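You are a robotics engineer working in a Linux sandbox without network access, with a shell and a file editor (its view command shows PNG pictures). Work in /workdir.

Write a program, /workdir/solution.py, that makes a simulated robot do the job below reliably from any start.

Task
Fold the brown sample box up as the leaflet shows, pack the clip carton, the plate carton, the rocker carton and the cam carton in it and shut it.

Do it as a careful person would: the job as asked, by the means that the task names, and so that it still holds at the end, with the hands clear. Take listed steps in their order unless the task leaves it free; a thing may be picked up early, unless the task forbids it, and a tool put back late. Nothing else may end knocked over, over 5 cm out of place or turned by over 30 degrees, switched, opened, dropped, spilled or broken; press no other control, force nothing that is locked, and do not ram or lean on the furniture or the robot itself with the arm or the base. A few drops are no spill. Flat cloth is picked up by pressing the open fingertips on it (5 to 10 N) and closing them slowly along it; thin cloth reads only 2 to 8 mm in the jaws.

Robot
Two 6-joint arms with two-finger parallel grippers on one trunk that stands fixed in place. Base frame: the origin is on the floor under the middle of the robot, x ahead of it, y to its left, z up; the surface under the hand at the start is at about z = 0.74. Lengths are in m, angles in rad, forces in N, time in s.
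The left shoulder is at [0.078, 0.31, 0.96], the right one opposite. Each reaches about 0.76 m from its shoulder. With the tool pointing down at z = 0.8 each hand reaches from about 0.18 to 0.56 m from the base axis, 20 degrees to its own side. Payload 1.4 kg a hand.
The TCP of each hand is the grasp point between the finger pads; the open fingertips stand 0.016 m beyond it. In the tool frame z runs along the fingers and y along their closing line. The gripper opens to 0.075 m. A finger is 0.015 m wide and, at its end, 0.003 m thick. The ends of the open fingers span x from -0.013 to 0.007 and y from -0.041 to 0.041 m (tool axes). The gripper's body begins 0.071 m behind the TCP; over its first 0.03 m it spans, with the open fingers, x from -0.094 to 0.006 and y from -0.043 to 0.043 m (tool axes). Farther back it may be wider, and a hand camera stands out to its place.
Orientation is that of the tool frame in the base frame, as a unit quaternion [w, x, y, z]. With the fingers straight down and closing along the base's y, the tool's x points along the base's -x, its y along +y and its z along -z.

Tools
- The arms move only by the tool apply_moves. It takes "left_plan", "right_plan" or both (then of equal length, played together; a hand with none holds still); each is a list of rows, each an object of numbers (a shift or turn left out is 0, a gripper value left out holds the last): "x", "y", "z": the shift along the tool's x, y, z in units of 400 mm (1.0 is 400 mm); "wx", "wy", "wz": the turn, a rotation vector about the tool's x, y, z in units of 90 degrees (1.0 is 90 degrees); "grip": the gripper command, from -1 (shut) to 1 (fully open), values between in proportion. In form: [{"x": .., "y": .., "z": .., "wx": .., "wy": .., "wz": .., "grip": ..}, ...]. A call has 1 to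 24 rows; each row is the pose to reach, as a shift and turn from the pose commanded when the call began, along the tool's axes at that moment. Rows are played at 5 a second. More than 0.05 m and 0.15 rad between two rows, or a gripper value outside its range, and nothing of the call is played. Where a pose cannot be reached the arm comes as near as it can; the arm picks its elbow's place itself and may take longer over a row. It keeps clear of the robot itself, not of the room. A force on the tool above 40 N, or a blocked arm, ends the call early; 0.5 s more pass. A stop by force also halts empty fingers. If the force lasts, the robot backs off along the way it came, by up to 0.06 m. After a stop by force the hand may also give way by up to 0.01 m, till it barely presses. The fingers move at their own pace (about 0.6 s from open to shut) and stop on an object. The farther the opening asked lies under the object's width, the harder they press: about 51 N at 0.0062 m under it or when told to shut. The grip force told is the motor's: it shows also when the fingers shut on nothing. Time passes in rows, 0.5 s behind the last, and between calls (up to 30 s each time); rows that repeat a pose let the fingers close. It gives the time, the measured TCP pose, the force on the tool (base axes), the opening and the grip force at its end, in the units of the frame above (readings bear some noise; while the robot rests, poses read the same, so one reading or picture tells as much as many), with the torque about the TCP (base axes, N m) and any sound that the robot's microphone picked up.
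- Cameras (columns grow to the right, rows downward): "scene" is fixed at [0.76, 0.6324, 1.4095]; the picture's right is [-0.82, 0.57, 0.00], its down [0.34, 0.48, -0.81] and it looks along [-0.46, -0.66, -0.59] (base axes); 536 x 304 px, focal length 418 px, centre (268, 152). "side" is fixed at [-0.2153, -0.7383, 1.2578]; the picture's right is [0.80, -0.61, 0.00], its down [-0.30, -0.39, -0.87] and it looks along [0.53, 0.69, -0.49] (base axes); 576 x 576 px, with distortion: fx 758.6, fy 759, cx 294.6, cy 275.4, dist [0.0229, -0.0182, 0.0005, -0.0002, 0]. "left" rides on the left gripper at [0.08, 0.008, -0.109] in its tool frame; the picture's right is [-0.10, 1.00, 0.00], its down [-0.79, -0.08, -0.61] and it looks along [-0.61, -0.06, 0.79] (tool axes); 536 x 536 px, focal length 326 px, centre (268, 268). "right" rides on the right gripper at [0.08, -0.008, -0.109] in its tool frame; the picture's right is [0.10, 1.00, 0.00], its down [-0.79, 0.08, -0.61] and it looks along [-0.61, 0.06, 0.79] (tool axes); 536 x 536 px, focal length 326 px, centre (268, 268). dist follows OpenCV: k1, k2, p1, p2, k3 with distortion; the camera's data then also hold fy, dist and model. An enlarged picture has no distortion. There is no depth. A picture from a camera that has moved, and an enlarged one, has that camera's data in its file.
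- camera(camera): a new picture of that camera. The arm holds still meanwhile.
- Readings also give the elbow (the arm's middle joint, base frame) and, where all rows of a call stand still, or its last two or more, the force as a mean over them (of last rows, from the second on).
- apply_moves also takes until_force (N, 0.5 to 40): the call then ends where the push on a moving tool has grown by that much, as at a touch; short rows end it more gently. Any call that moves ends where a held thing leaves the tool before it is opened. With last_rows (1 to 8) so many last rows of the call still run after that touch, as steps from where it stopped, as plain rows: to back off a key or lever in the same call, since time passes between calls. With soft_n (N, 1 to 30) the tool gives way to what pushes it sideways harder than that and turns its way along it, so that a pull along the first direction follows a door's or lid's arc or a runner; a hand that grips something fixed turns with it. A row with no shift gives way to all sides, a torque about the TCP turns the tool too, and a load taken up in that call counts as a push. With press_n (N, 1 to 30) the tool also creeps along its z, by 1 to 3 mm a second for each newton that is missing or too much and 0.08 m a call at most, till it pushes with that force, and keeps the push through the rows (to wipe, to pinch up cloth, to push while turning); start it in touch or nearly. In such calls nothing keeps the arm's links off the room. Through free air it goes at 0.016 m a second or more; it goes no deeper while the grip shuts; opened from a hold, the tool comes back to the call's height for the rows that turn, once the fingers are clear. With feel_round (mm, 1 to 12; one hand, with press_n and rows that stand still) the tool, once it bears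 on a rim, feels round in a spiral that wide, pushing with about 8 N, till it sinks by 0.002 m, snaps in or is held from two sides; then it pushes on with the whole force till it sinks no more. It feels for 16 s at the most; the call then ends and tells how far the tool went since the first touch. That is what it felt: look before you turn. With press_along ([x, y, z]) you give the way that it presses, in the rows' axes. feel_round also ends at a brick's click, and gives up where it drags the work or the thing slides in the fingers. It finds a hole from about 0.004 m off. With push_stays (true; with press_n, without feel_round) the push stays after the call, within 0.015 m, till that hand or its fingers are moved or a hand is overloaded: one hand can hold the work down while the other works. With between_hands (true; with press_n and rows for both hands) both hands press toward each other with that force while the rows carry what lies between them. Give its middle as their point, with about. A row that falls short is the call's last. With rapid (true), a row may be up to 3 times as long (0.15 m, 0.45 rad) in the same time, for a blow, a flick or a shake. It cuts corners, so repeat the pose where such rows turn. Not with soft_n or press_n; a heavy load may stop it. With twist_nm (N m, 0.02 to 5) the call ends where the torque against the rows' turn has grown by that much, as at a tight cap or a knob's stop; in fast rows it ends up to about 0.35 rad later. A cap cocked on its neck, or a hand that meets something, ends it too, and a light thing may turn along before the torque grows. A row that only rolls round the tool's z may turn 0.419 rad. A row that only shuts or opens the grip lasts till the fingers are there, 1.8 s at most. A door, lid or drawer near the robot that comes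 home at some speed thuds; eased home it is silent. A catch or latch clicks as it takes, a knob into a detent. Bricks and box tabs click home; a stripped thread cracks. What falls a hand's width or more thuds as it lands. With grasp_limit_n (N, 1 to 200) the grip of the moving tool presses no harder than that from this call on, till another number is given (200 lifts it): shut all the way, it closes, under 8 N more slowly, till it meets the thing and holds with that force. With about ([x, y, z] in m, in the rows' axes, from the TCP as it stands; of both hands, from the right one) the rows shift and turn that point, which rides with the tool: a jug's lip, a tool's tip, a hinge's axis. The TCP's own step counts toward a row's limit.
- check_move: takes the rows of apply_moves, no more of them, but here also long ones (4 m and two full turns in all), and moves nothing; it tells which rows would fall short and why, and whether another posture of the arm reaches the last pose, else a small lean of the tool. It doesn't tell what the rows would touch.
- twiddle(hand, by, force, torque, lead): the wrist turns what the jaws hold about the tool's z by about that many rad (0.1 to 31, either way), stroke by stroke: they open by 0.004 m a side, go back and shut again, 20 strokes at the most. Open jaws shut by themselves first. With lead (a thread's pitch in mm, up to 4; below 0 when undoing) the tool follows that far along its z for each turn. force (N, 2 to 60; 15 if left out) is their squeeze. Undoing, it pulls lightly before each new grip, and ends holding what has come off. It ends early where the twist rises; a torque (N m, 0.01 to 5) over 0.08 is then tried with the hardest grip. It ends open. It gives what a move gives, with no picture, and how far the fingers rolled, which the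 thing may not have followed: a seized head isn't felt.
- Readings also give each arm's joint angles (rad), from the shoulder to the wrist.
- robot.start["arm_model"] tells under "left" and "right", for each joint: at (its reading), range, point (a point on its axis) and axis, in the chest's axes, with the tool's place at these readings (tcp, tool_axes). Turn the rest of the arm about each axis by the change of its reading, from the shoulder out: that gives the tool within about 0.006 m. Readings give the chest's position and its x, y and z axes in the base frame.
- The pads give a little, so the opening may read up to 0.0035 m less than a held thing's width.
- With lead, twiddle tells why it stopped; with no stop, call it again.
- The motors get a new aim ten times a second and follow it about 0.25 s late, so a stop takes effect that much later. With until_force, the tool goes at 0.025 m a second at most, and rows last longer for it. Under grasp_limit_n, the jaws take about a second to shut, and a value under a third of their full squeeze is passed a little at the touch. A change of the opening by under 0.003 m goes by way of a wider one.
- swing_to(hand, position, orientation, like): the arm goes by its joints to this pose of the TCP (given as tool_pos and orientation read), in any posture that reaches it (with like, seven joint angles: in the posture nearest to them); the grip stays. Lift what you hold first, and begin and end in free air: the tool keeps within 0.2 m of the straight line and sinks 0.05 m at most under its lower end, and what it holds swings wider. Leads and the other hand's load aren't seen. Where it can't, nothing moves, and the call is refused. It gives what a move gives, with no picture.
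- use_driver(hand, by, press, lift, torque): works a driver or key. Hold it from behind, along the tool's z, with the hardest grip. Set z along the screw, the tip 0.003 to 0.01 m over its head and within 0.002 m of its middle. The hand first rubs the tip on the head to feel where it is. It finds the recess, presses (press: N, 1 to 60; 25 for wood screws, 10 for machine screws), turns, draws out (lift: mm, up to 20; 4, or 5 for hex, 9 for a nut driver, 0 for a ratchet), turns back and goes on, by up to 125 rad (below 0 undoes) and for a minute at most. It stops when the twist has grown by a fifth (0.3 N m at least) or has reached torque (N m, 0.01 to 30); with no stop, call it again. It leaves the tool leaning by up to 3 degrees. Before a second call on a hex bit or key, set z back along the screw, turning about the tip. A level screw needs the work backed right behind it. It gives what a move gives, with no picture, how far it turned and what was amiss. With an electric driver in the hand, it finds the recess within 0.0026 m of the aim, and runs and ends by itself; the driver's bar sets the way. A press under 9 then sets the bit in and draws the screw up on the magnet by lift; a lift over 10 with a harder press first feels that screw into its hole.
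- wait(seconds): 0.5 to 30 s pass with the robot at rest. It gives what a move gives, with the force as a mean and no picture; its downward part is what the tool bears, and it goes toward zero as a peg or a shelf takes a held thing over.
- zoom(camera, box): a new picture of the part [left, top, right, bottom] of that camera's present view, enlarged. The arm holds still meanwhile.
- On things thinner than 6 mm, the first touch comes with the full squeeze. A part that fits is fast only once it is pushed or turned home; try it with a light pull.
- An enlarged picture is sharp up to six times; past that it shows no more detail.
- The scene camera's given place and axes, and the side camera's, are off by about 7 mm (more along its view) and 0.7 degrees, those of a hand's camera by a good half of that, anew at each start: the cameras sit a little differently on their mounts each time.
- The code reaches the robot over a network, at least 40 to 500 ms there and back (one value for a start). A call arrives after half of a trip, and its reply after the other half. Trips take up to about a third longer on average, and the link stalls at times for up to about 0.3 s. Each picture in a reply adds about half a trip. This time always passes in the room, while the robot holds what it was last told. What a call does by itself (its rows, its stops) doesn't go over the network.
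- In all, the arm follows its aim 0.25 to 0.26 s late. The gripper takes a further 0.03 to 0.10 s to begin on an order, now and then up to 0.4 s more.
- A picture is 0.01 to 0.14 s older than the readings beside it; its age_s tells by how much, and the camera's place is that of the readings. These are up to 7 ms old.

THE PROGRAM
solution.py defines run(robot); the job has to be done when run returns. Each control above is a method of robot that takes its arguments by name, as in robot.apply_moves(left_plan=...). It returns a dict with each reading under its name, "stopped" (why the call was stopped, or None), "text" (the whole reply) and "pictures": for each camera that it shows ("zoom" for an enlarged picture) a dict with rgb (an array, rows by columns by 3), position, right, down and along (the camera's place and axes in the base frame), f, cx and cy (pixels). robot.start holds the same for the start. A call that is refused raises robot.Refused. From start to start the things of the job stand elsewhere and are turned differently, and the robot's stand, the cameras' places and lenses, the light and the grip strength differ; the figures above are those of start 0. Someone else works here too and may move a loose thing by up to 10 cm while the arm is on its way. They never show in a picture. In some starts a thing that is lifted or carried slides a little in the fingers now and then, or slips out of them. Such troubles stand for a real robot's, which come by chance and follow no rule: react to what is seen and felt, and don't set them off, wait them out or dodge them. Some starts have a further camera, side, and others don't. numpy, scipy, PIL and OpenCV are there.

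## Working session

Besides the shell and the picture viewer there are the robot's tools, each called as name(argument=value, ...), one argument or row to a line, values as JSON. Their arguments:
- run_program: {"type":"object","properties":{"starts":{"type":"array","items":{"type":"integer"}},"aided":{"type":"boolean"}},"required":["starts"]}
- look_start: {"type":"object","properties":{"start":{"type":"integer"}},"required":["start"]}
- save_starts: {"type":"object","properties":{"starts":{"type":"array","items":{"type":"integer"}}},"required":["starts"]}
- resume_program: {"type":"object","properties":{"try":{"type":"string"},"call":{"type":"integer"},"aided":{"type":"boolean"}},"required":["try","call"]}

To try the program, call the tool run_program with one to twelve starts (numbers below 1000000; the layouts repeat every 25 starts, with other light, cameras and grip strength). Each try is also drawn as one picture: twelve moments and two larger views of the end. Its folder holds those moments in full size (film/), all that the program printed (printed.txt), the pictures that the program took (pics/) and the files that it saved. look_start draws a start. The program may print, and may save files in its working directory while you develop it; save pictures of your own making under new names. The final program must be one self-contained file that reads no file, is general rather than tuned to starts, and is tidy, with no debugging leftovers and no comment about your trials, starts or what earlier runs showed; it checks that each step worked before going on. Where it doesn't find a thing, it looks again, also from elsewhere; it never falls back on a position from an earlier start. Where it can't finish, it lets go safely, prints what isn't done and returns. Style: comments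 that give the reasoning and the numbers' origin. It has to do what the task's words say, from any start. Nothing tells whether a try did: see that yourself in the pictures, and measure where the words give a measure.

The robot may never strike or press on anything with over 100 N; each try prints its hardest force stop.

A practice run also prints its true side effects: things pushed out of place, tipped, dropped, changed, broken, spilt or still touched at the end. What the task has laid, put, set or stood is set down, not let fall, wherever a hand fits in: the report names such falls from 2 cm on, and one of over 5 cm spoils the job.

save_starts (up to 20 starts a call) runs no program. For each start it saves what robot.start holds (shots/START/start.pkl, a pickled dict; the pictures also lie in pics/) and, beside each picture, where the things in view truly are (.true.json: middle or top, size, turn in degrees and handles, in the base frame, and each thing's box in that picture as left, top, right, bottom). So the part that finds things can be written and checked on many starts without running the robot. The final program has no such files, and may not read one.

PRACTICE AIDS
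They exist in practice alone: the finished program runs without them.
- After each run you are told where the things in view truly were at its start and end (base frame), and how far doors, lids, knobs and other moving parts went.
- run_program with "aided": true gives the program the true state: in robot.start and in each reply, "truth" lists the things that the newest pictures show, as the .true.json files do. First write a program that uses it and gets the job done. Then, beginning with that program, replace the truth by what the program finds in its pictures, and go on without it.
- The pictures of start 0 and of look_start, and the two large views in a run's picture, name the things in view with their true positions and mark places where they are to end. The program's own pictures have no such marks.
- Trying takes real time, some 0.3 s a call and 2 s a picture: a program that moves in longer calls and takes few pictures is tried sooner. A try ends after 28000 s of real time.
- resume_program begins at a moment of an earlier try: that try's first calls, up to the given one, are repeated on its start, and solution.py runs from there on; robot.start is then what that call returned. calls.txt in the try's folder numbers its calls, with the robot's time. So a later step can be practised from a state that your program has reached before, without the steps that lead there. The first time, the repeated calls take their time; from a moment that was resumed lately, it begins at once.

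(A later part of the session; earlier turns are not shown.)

```bash
cd /workdir && sed -n 1,114p src/50_steps.py; sed -n 306,349p src/50_steps.py; sed -n 640,676p src/50_steps.py
```

```text
# ---------------------------------------------------------------- the folding steps

def stays(bent):
    """Where a crease comes to rest after it was bent so far: it gives back 24 degrees and a good quarter of the rest."""
    return max(0.0, 0.73 * (bent - 24))


def jaw_axes(out, sense, tilt, lean):
    """Tool axes for jaws that close across a crease. out leads from the inner finger to the outer one; tilt
    raises the outer finger; lean turns the hand about the closing line, toward its camera."""
    y, z = sense * (out * cos(tilt) + Z * sin(tilt)), out * sin(tilt) - Z * cos(tilt)
    return np.array([np.cross(y, z), y, z]).T @ rot(-Y * lean * DEG)


class Step:
    """A piece of work on the box: its folds before, those that change, the ways to do it and the help it needs."""

    moves = np.eye(4)[None]  # where the step takes its keys along to, in the box frame
    keeps_off = BEHIND_FINGERS  # the balls that must not meet the box
    final = True  # whether it is to take its panel all the way
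    sprung = {}  # where the card springs back to if it doesn't catch

    def __init__(self, name, folds, result, choice, helps=()):
        self.name, self.folds, self.result, self.choice, self.helps = name, dict(folds), result, choice, helps

    def ways(self, *styles):
        return Choice([self.way(*style)._replace(style=style) for style in itertools.product(*styles)])


class Pinch(Step):
    """Bend a panel at the blank's rim with one hand.

    The inner fingertip pins the blank behind the crease while the outer one presses on the panel's edge.
    Tilting the hand about the inner tip then lifts the edge by friction. From a panel that already stands
    high enough, shutting the jaws goes on to fold it over. A flat panel takes three pinches.
    """

    PRESS = 22  # N; with less the inner tip slides

    def __init__(self, folds, name):
        panel, angle, crease = PANELS[name], max(0, folds[name]), PANELS[name].crease
        if name == "inner wall":
            angle, crease = angle + folds["wall top"], PANELS["wall top"].crease
        self.out, self.length, self.angle = panel.out, panel.edge - crease, angle
        self.middle = panel.out * crease + (-205 * Y if "wing" in name else 0)
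        self.rise = self.length * sin(angle)
        self.inset = min(31 if angle < 10 else 52, FULL_GAP - 5 - self.length * cos(angle))
        self.tilt = 30 if angle > 10 or self.length > 40 else 27
        # From a lower start the edge meets the rubber pad too squarely to slide along it.
        self.folding = angle > 29 and name != "inner wall"
        self.bent = self.tilt + self.span(self.tilt)[0]
        self.final = name == "inner wall" or self.folding and (self.inset >= 42 or "flap" in name)
        if self.folding:
            # A short inset leaves the fingertip no lever. At 135 degrees a side's ears run into the blank.
            # The flap has to stay springy, since only its push on the inner wall keeps the lid shut.
            self.bent = 105 if "flap" in name else 125 if self.inset < 42 else 152 if "side" in name else 178
        ways = self.ways((1, -1), (0, 8, 16))
        result = {name: min(stays(135) if "side" in name else 90, stays(self.bent))}
        super().__init__(name, folds, {"wall top": 16} if name == "inner wall" else result, ways)

    def span(self, tilt):
        """The angle between panel and closing line, and the opening, while the edge sticks to the finger."""
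        steep = math.asin(min(0.9, (self.rise + self.inset * sin(tilt)) / self.length)) / DEG
        steep = max(steep, self.angle)
        return steep, self.length * cos(steep) + self.inset * cos(tilt)

    def way(self, sense, lean):
        def at(tilt, gap, press=0, grip=None, pull=0, share=0, height=CARD):
            tip = np.array([7 if lean else 0, -sense * gap / 2, TIP])
            return key(jaw_axes(self.out, sense, tilt, lean), tip, self.middle - self.inset * self.out + height * Z,
                       gap, grip, -press * Z - pull * self.out, tip + share * sense * gap * Y)

        # At a flat panel the outer tip goes down onto the table, a card's thickness lower, and bears some of the press.
        low, share = (-2.3, 0.12) if self.angle < 10 else (0, 0)
        first, last = self.span(0)[1], self.span(self.tilt)[1]
        # The jaws squeeze by being told to shut farther. A steep panel would give way to that, and the inner tip be wrenched along.
        farther = 20 if self.angle < 55 else 4
        phases = {
            "above": [at(low, FULL_GAP, height=70)],
            "near": [at(low, FULL_GAP, height=max(15, self.rise + 10))],
            "press": [at(low, FULL_GAP), at(low, FULL_GAP, 6, share=share), at(low, FULL_GAP, self.PRESS, share=share)],
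            "grip": [at(low, gap, self.PRESS, share=share) for gap in np.arange(70, first, -5)]
            + [at(low, first, self.PRESS, first - farther / 2, 3, share)] * 3,
            "lift": [at(tilt, self.span(tilt)[1], self.PRESS, self.span(tilt)[1] - farther, 5 - 5 * tilt / self.tilt)
                     for tilt in np.linspace(low + 5, self.tilt, 6)],
        }
        if self.folding:
            # Once the panel lies flat on the outer finger, that finger's tip goes round the crease with it.
            def beyond(angle, pull):
                radius = self.inset * sin(self.tilt)
                ahead, up = self.inset + radius * cos(angle), radius * sin(angle)
                gap = math.hypot(ahead, up)
                return at(math.atan2(up, ahead) / DEG, gap, self.PRESS, gap - 2, pull, -0.3 * cos(angle))

            shutting = np.linspace(last - 15, self.inset * cos(self.tilt), 4)
            fold = [at(self.tilt, gap, self.PRESS, gap - 3, 5) for gap in shutting]
            fold += [beyond(angle, 6 * sin(angle)) for angle in np.linspace(90 + self.tilt, self.bent, 5)]
            phases["fold"] = fold + fold[-1:] * 7 + [at(self.tilt, gap, self.PRESS) for gap in (last - 10, last, last + 5)]
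        phases["open"] = [at(self.tilt, FULL_GAP, self.PRESS / 2)]
        phases["leave"] = [at(self.tilt, FULL_GAP, height=15), at(10, FULL_GAP, height=75)]
        return Way(phases, lean * 4e-4)

    def run(self, hands):
        hands.go("near")
        hands.go("press", 5)
        # A flat edge needs a hard squeeze to stick to the finger; later on that would only shift the blank.
        hands.go("grip", 40, grasp_limit_n=18 if self.angle < 10 else 9)
        hands.go("lift", 40)
        if self.folding:
            hands.go("fold", 40, grasp_limit_n=20)
        hands.go("open", 6)
        hands.go("leave")


def lid_point(back, lid, along, inward=0.0):
    """Where a point lies (y, z in mm) that is so far along the lid from its crease and so far off its inner face."""
    total = back + lid
    return np.array([-HALF_BASE - WALL * cos(back) - along * cos(total) + inward * sin(total),
                     CARD / 2 + WALL * sin(back) + along * sin(total) + inward * cos(total)])


class LiftLid(Step):
    """Lift the lid by a wing, held so lightly that it swivels between the pads, so that it stays off the table."""

    UP = 68

    def __init__(self, folds):
        self.back = folds["back wall"]
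        ways = self.ways((1, -1), (90, -90), (18, 30))
        shapes = [{**folds, "back wall": up} for up in (0, 10, 20, 30, self.UP + 5)]
        helps = [Help(pins(((-30, 15, CARD), (30, 15, CARD)), 18), None, shapes)]
        super().__init__("back wall", folds, {"back wall": 20}, ways, helps)

    def way(self, wing, camera_side, lean):
        def at(angle, gap, pull=0):
            R = facing(camera_side, lean * angle / self.UP, 90)
            return key(R, (0, 0, 8), (wing * 72.3, *lid_point(angle, 0, 95, 22)), gap, gap if gap > 3 else 0,
                       pull * (Z * cos(angle) + Y * sin(angle)))

        return Way({
            "above": [raised(at(self.back, 45), 60)],
            "down": [at(self.back, 45)],
            "grip": [at(self.back, 3)] * 3,
            "lift": [at(angle, 3, 2) for angle in np.linspace(self.back + 5, self.UP, 9)] + [at(self.UP, 3, 2)] * 10,
            "lower": [at(angle, 3) for angle in np.linspace(self.UP - 8, 25, 4)],
            "open": [at(25, 45)],
            "leave": [raised(at(25, 45), 55)],
        }, lean * 2e-4)

    def run(self, hands):
        hands.go("down")
        hands.go("grip", 6, grasp_limit_n=10)
        hands.go("lift")
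        hands.go("lower")
        hands.go("open", 10)
        hands.go("leave")


    def run(self, hands):
        hands.go("down", 15)
        hands.go("grip", 6, grasp_limit_n=25)
        hands.take_along({hands.side: hands.plan.way.phases["grip"][0]})
        hands.go("leave", 10)


def next_fold(folds, slack):
    """The leaflet's next step for a box that is folded so far; None once it is shut.

    slack tells for each panel how many degrees it may stay short, since it has not got further in earlier tries.
    """
    def short(wanted):
        return next((name for name, angle in wanted.items() if folds[name] < angle - slack[name]), None)

    if folds["back wall"] < 12:
        if max(folds[name] for name in PANELS if "ear" in name) < 25 and (name := short({"right side": 77, "left side": 77})):
            return Pinch(folds, name)
        if name := short({"left back ear": 85, "right back ear": 85}):
            return Ear(folds, name)
    if folds["front wall"] < 15:
        if name := short({"left front ear": 74, "right front ear": 74}):
            return Ear(folds, name)
        if folds["front wall"] + folds["wall top"] + folds["inner wall"] < 15 - slack["inner wall"] / 1.5:
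            return Pinch(folds, "inner wall")
    if not is_locked(folds):
        return Roll(folds)
    if folds["back wall"] < 12:
        name = short({"right lid wing": 83, "left lid wing": 83, "lid flap": 57})
        return Pinch(folds, name) if name else LiftLid(folds)
    return None if is_shut(folds) else Shut(folds)


def agenda(folds, slack):
    """All the steps that are left, if each goes as planned."""
    step = next_fold(folds, slack)
    return [step] + agenda({**folds, **step.result}, slack) if step else []
```

```bash
cd /workdir && cat src/40_plan.py | sed -n 60,207p; sed -n 1,60p src/65_scene.py | head -5; grep -n "^class \|^def " src/65_scene.py
```

```text
    ways = []
    for camera_side in range(0, 360, 45):
        for lean, toward in [(0, 0), *itertools.product(leans, range(0, 360, 30))]:
            R = facing(camera_side, lean, toward)
            ways += [pressing(R, lowest_corner(R, 4), spot, press, lean * 1e-4 + i * 0.003) for i, spot in enumerate(spots)]
    return Choice(ways)


class Planner:
    """Chooses among ways by the room that they leave to the joints' limits and to all that is in the way."""

    def __init__(self, arms, scene):
        self.arms, self.scene = arms, scene
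        self.tried = []  # a step that has to be repeated is done in another way than before, if a good one is left

    def static_room(self, side, centres):
        hand, r = centres[..., :-5, :], RADII[:-5]
        own = np.linalg.norm(hand[..., None, :] - centres[..., None, -2:, :], axis=-1).min(-1) - RADII[-1]
        stand = block_distance(hand, ARM_BASE[side] - 0.1 * Z, ARM_BASE[side] + 0.02 * Z) - 0.065
        room = np.minimum.reduce([own, stand, block_distance(hand, *BEAM), self.scene.ground.distance(hand)]) - r
        return np.minimum(room.min(-1), (hand[..., 2] - r - TABLE - 0.01)[..., BEHIND_FINGERS].min(-1))

    def rate(self, choice, side, step, box, shapes, part):
        """Those ways that one hand can take. Only this part of its balls has to keep off the box."""
        arm, frames = self.arms[side], box @ step.moves
        T = frames[:, None] @ choice.keys.T[:, None]  # by way, frame and key
        q = joints_for(side, T)
        limits = joint_room(q - arm.errors[0])
        fit = np.flatnonzero(limits.min((1, 2)) > 0)
        if not len(fit):
            return Rated([], [], [], [], [])
        T, keys = T[fit], Key(*(field[fit] for field in choice.keys))
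        aims, gaps = np.stack([arm.aim(frame, keys) for frame in frames], 1), keys.gap[:, None]
        centres, aimed = balls(side, q[fit], gaps), balls(side, aims, gaps)
        boxes = frames if step.name == "box" else [box] * len(frames)
        local = np.stack([apply(inv(B), centres[:, i, :, part]) for i, B in enumerate(boxes)], 1)
        tips = centres[..., (0, len(FINGER_BALLS)), :]
        rooms = [ROOM_PER_RAD * np.minimum(limits[fit], joint_room(aims)),
                 self.static_room(side, centres),
                 # The robot holds back from itself by the commanded pose, so that one needs room too.
                 block_distance(aimed, *BEAM) - RADII - 0.005,
                 # An arm that is aimed too far from where it stands counts as blocked.
                 0.05 + 0.004 * np.linalg.norm(keys.force, axis=-1).max(1)[:, None, None]
                 - np.linalg.norm((chain(side, aims)[2] - T)[..., :3, 3], axis=-1),
                 3 * (np.min([box_distance(local, folds) for folds in shapes], 0) - RADII[part]),  # the box's place is known best
                 np.where(tips[..., 2] < TABLE + 0.012, self.scene.ground.on_table(tips) - 0.005, 1)]
        rooms = np.array([room.reshape(len(fit), -1).min(1) for room in rooms])
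        repeats = [self.tried.count((step.name, side, choice.ways[i].style)) for i in fit]
        cost = tightness(rooms).sum(0) + choice.dislike[fit] + 0.006 * np.array(repeats)
        for name, carton in self.scene.cartons.items():
            if name != step.name:
                cost += np.clip(0.006 - carton_distance(centres, RADII, carton).min((1, 2, 3)), 0, 0.015)
        order = [i for i in np.argsort(cost) if rooms[:, i].min() > 0]
        return Rated([choice.ways[i] for i in fit[order]], cost[order], rooms.min(0)[order], centres[order], aimed[order])

    def card_clears(self, step, box):
        """Whether the panels that a step raises get past the beam, which the flat blank may lie under."""
        points = [np.vstack(folded(box, folds)) for h in step.helps for folds in h.shapes[1:]]
        return all(block_distance(own, *BEAM).min() > 0.012 for own in points)

    def plan(self, step, box):
        """The best way to do a step if the box lies so, with the other hand's part in it."""
        best = NO_PLAN
        for side in SIDES if self.card_clears(step, box) else ():
            own = self.rate(step.choice, side, step, box, [step.folds], step.keeps_off)
            helpers = [self.rate(h.choice, OTHER[side], step, box, h.shapes, h.keeps_off) for h in step.helps if own.ways]
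            if not all(rated.ways for rated in helpers):
                continue
            for way, cost, room, centres, aimed in zip(*own):
                if cost + sum(rated.cost[0] for rated in helpers) > best.cost - 0.001:
                    break
                chosen = []
                for h, rated in zip(step.helps, helpers):
                    meanwhile = [h.phases is None or phase in h.phases for phase, _ in outline_of(way)]
                    keys = slice(None if h.phases else -1, None)  # it may come or go in the middle of the step
                    gaps = np.min([between(theirs[:, i, keys], c[meanwhile]) - margin
                                   for ours, theirs, margin in ((centres, rated.balls, 0.003), (aimed, rated.aimed, SELF_MARGIN))
                                   for i, c in enumerate(ours)], 0)
                    i = np.argmin(rated.cost + tightness(gaps))
                    cost, room = cost + rated.cost[i] + tightness(gaps[i]), min(room, rated.room[i], gaps[i])
                    chosen.append(rated.ways[i])
                if room > 0 and cost < best.cost:
                    best = Plan(cost, room, side, way, chosen)
        return best

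    def free_room(self, side, q, gap, alone=False):
        """The room of an arm that is to touch nothing; alone, if the other arm will make way."""
        centres = balls(side, q, gap)
        box = box_distance(apply(inv(self.scene.box), centres), self.scene.folds) - RADII
        above = (centres[..., 2] - RADII).min(-1) - TABLE - 0.03
        room = np.minimum.reduce([self.static_room(side, centres), box.min(-1), above])
        return room if alone else np.minimum(room, between(centres, self.arms[OTHER[side]].balls))

    def rests(self, side):
        """Postures high above the table, from the middle to the arm's own side."""
        s = 1 if side == "left" else -1
        poses = [pose(facing(180 + s * turn, lean), ARM_BASE[side] + reach * heading(s * turn) + height * Z)
                 for turn in (-35, -10, 15, 38, 60) for reach, height, lean in ((0.27, 0.0, 8), (0.36, 0.08, 25))]
        return joints_for(side, np.array(poses))

    def route(self, side, goal):
        """Postures to swing through to a goal: straight if that is clear, else by way of higher ones."""
        arm = self.arms[side]
        start = arm.q

        def shifted(q, shift):
            return joints_for(side, pose(p=shift) @ chain(side, q)[2])

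        def postures(*stops):
            return np.vstack([stops[0]] + [np.linspace(a, b, 3 + int(np.abs(b - a).max() / 0.1)) for a, b in zip(stops, stops[1:])])

        def room(*stops):
            return self.free_room(side, postures(*stops), arm.gap).min()

        def is_clear(stops, growth):
            """Only near its ends may a route be as tight as they are: the room asked for grows with the distance from them."""
            q = postures(*stops)
            rooms, places = self.free_room(side, q, arm.gap), chain(side, q)[2][:, :3, 3]
            asked = (rooms[[0, -1]] - 0.003 + growth * cdist(places, places[[0, -1]])).min(1)
            return all(joint_room(q) > 0.02 for q in stops[1:-1]) and (rooms >= np.minimum(asked, 0.015 + growth / 5)).all()

        def way_out(q):
            """Short straight moves from a tight place toward more room."""
            stops = [q]
            while len(stops) < 4 and room(stops[-1]) < 0.03:
                tries = [shifted(stops[-1], 0.04 * unit(v)) for v in itertools.product((-1, 0, 1), (-1, 0, 1), (0.3, 1.5))]
                tries = [q for q in tries if joint_room(q) > 0.02 and room(stops[-1], q) > room(stops[-1]) - 0.001]
                if not tries:
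                    break
                stops.append(max(tries, key=room))
            return stops

        for ends, growth in ((lambda q: [q], 0.1), (way_out, 0.1), (way_out, 0)):
            out, back = ends(start), ends(goal)[::-1]
            a, b = out[-1], back[0]
            middles = [[]]
            for height in (0.05, 0.1, 0.16):
                middles += [[shifted((a + b) / 2, height * Z)], [shifted(a, height * Z), shifted(b, height * Z)]]
            for rest in sorted(self.rests(side), key=lambda q: abs(2 * q[0] - a[0] - b[0])):
                middles += [[rest], [np.r_[rest[:5], a[5]], np.r_[rest[:5], b[5]]]]
            if not growth:
                middles += [[q] for q in np.random.default_rng(0).normal((a + b) / 2, 0.5, (150, 6)) if joint_room(q) > 0.02]
            for middle in middles:
                if is_clear([a, *middle, b], growth):
                    return out[1:] + middle + back
        return None


# ---------------------------------------------------------------- looking

def lookouts(arm):
    """Some thousand postures from which a hand's camera looks down at the table."""
    low, high = (-1.3, -0.6, 0.6, math.pi - 1.1, -0.8, -1.9), (1.3, 1.3, 2.7, math.pi + 0.5, 0.8, 1.9)
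3:def lookouts(arm):
12:class Scene:
59:class Eyes:
```

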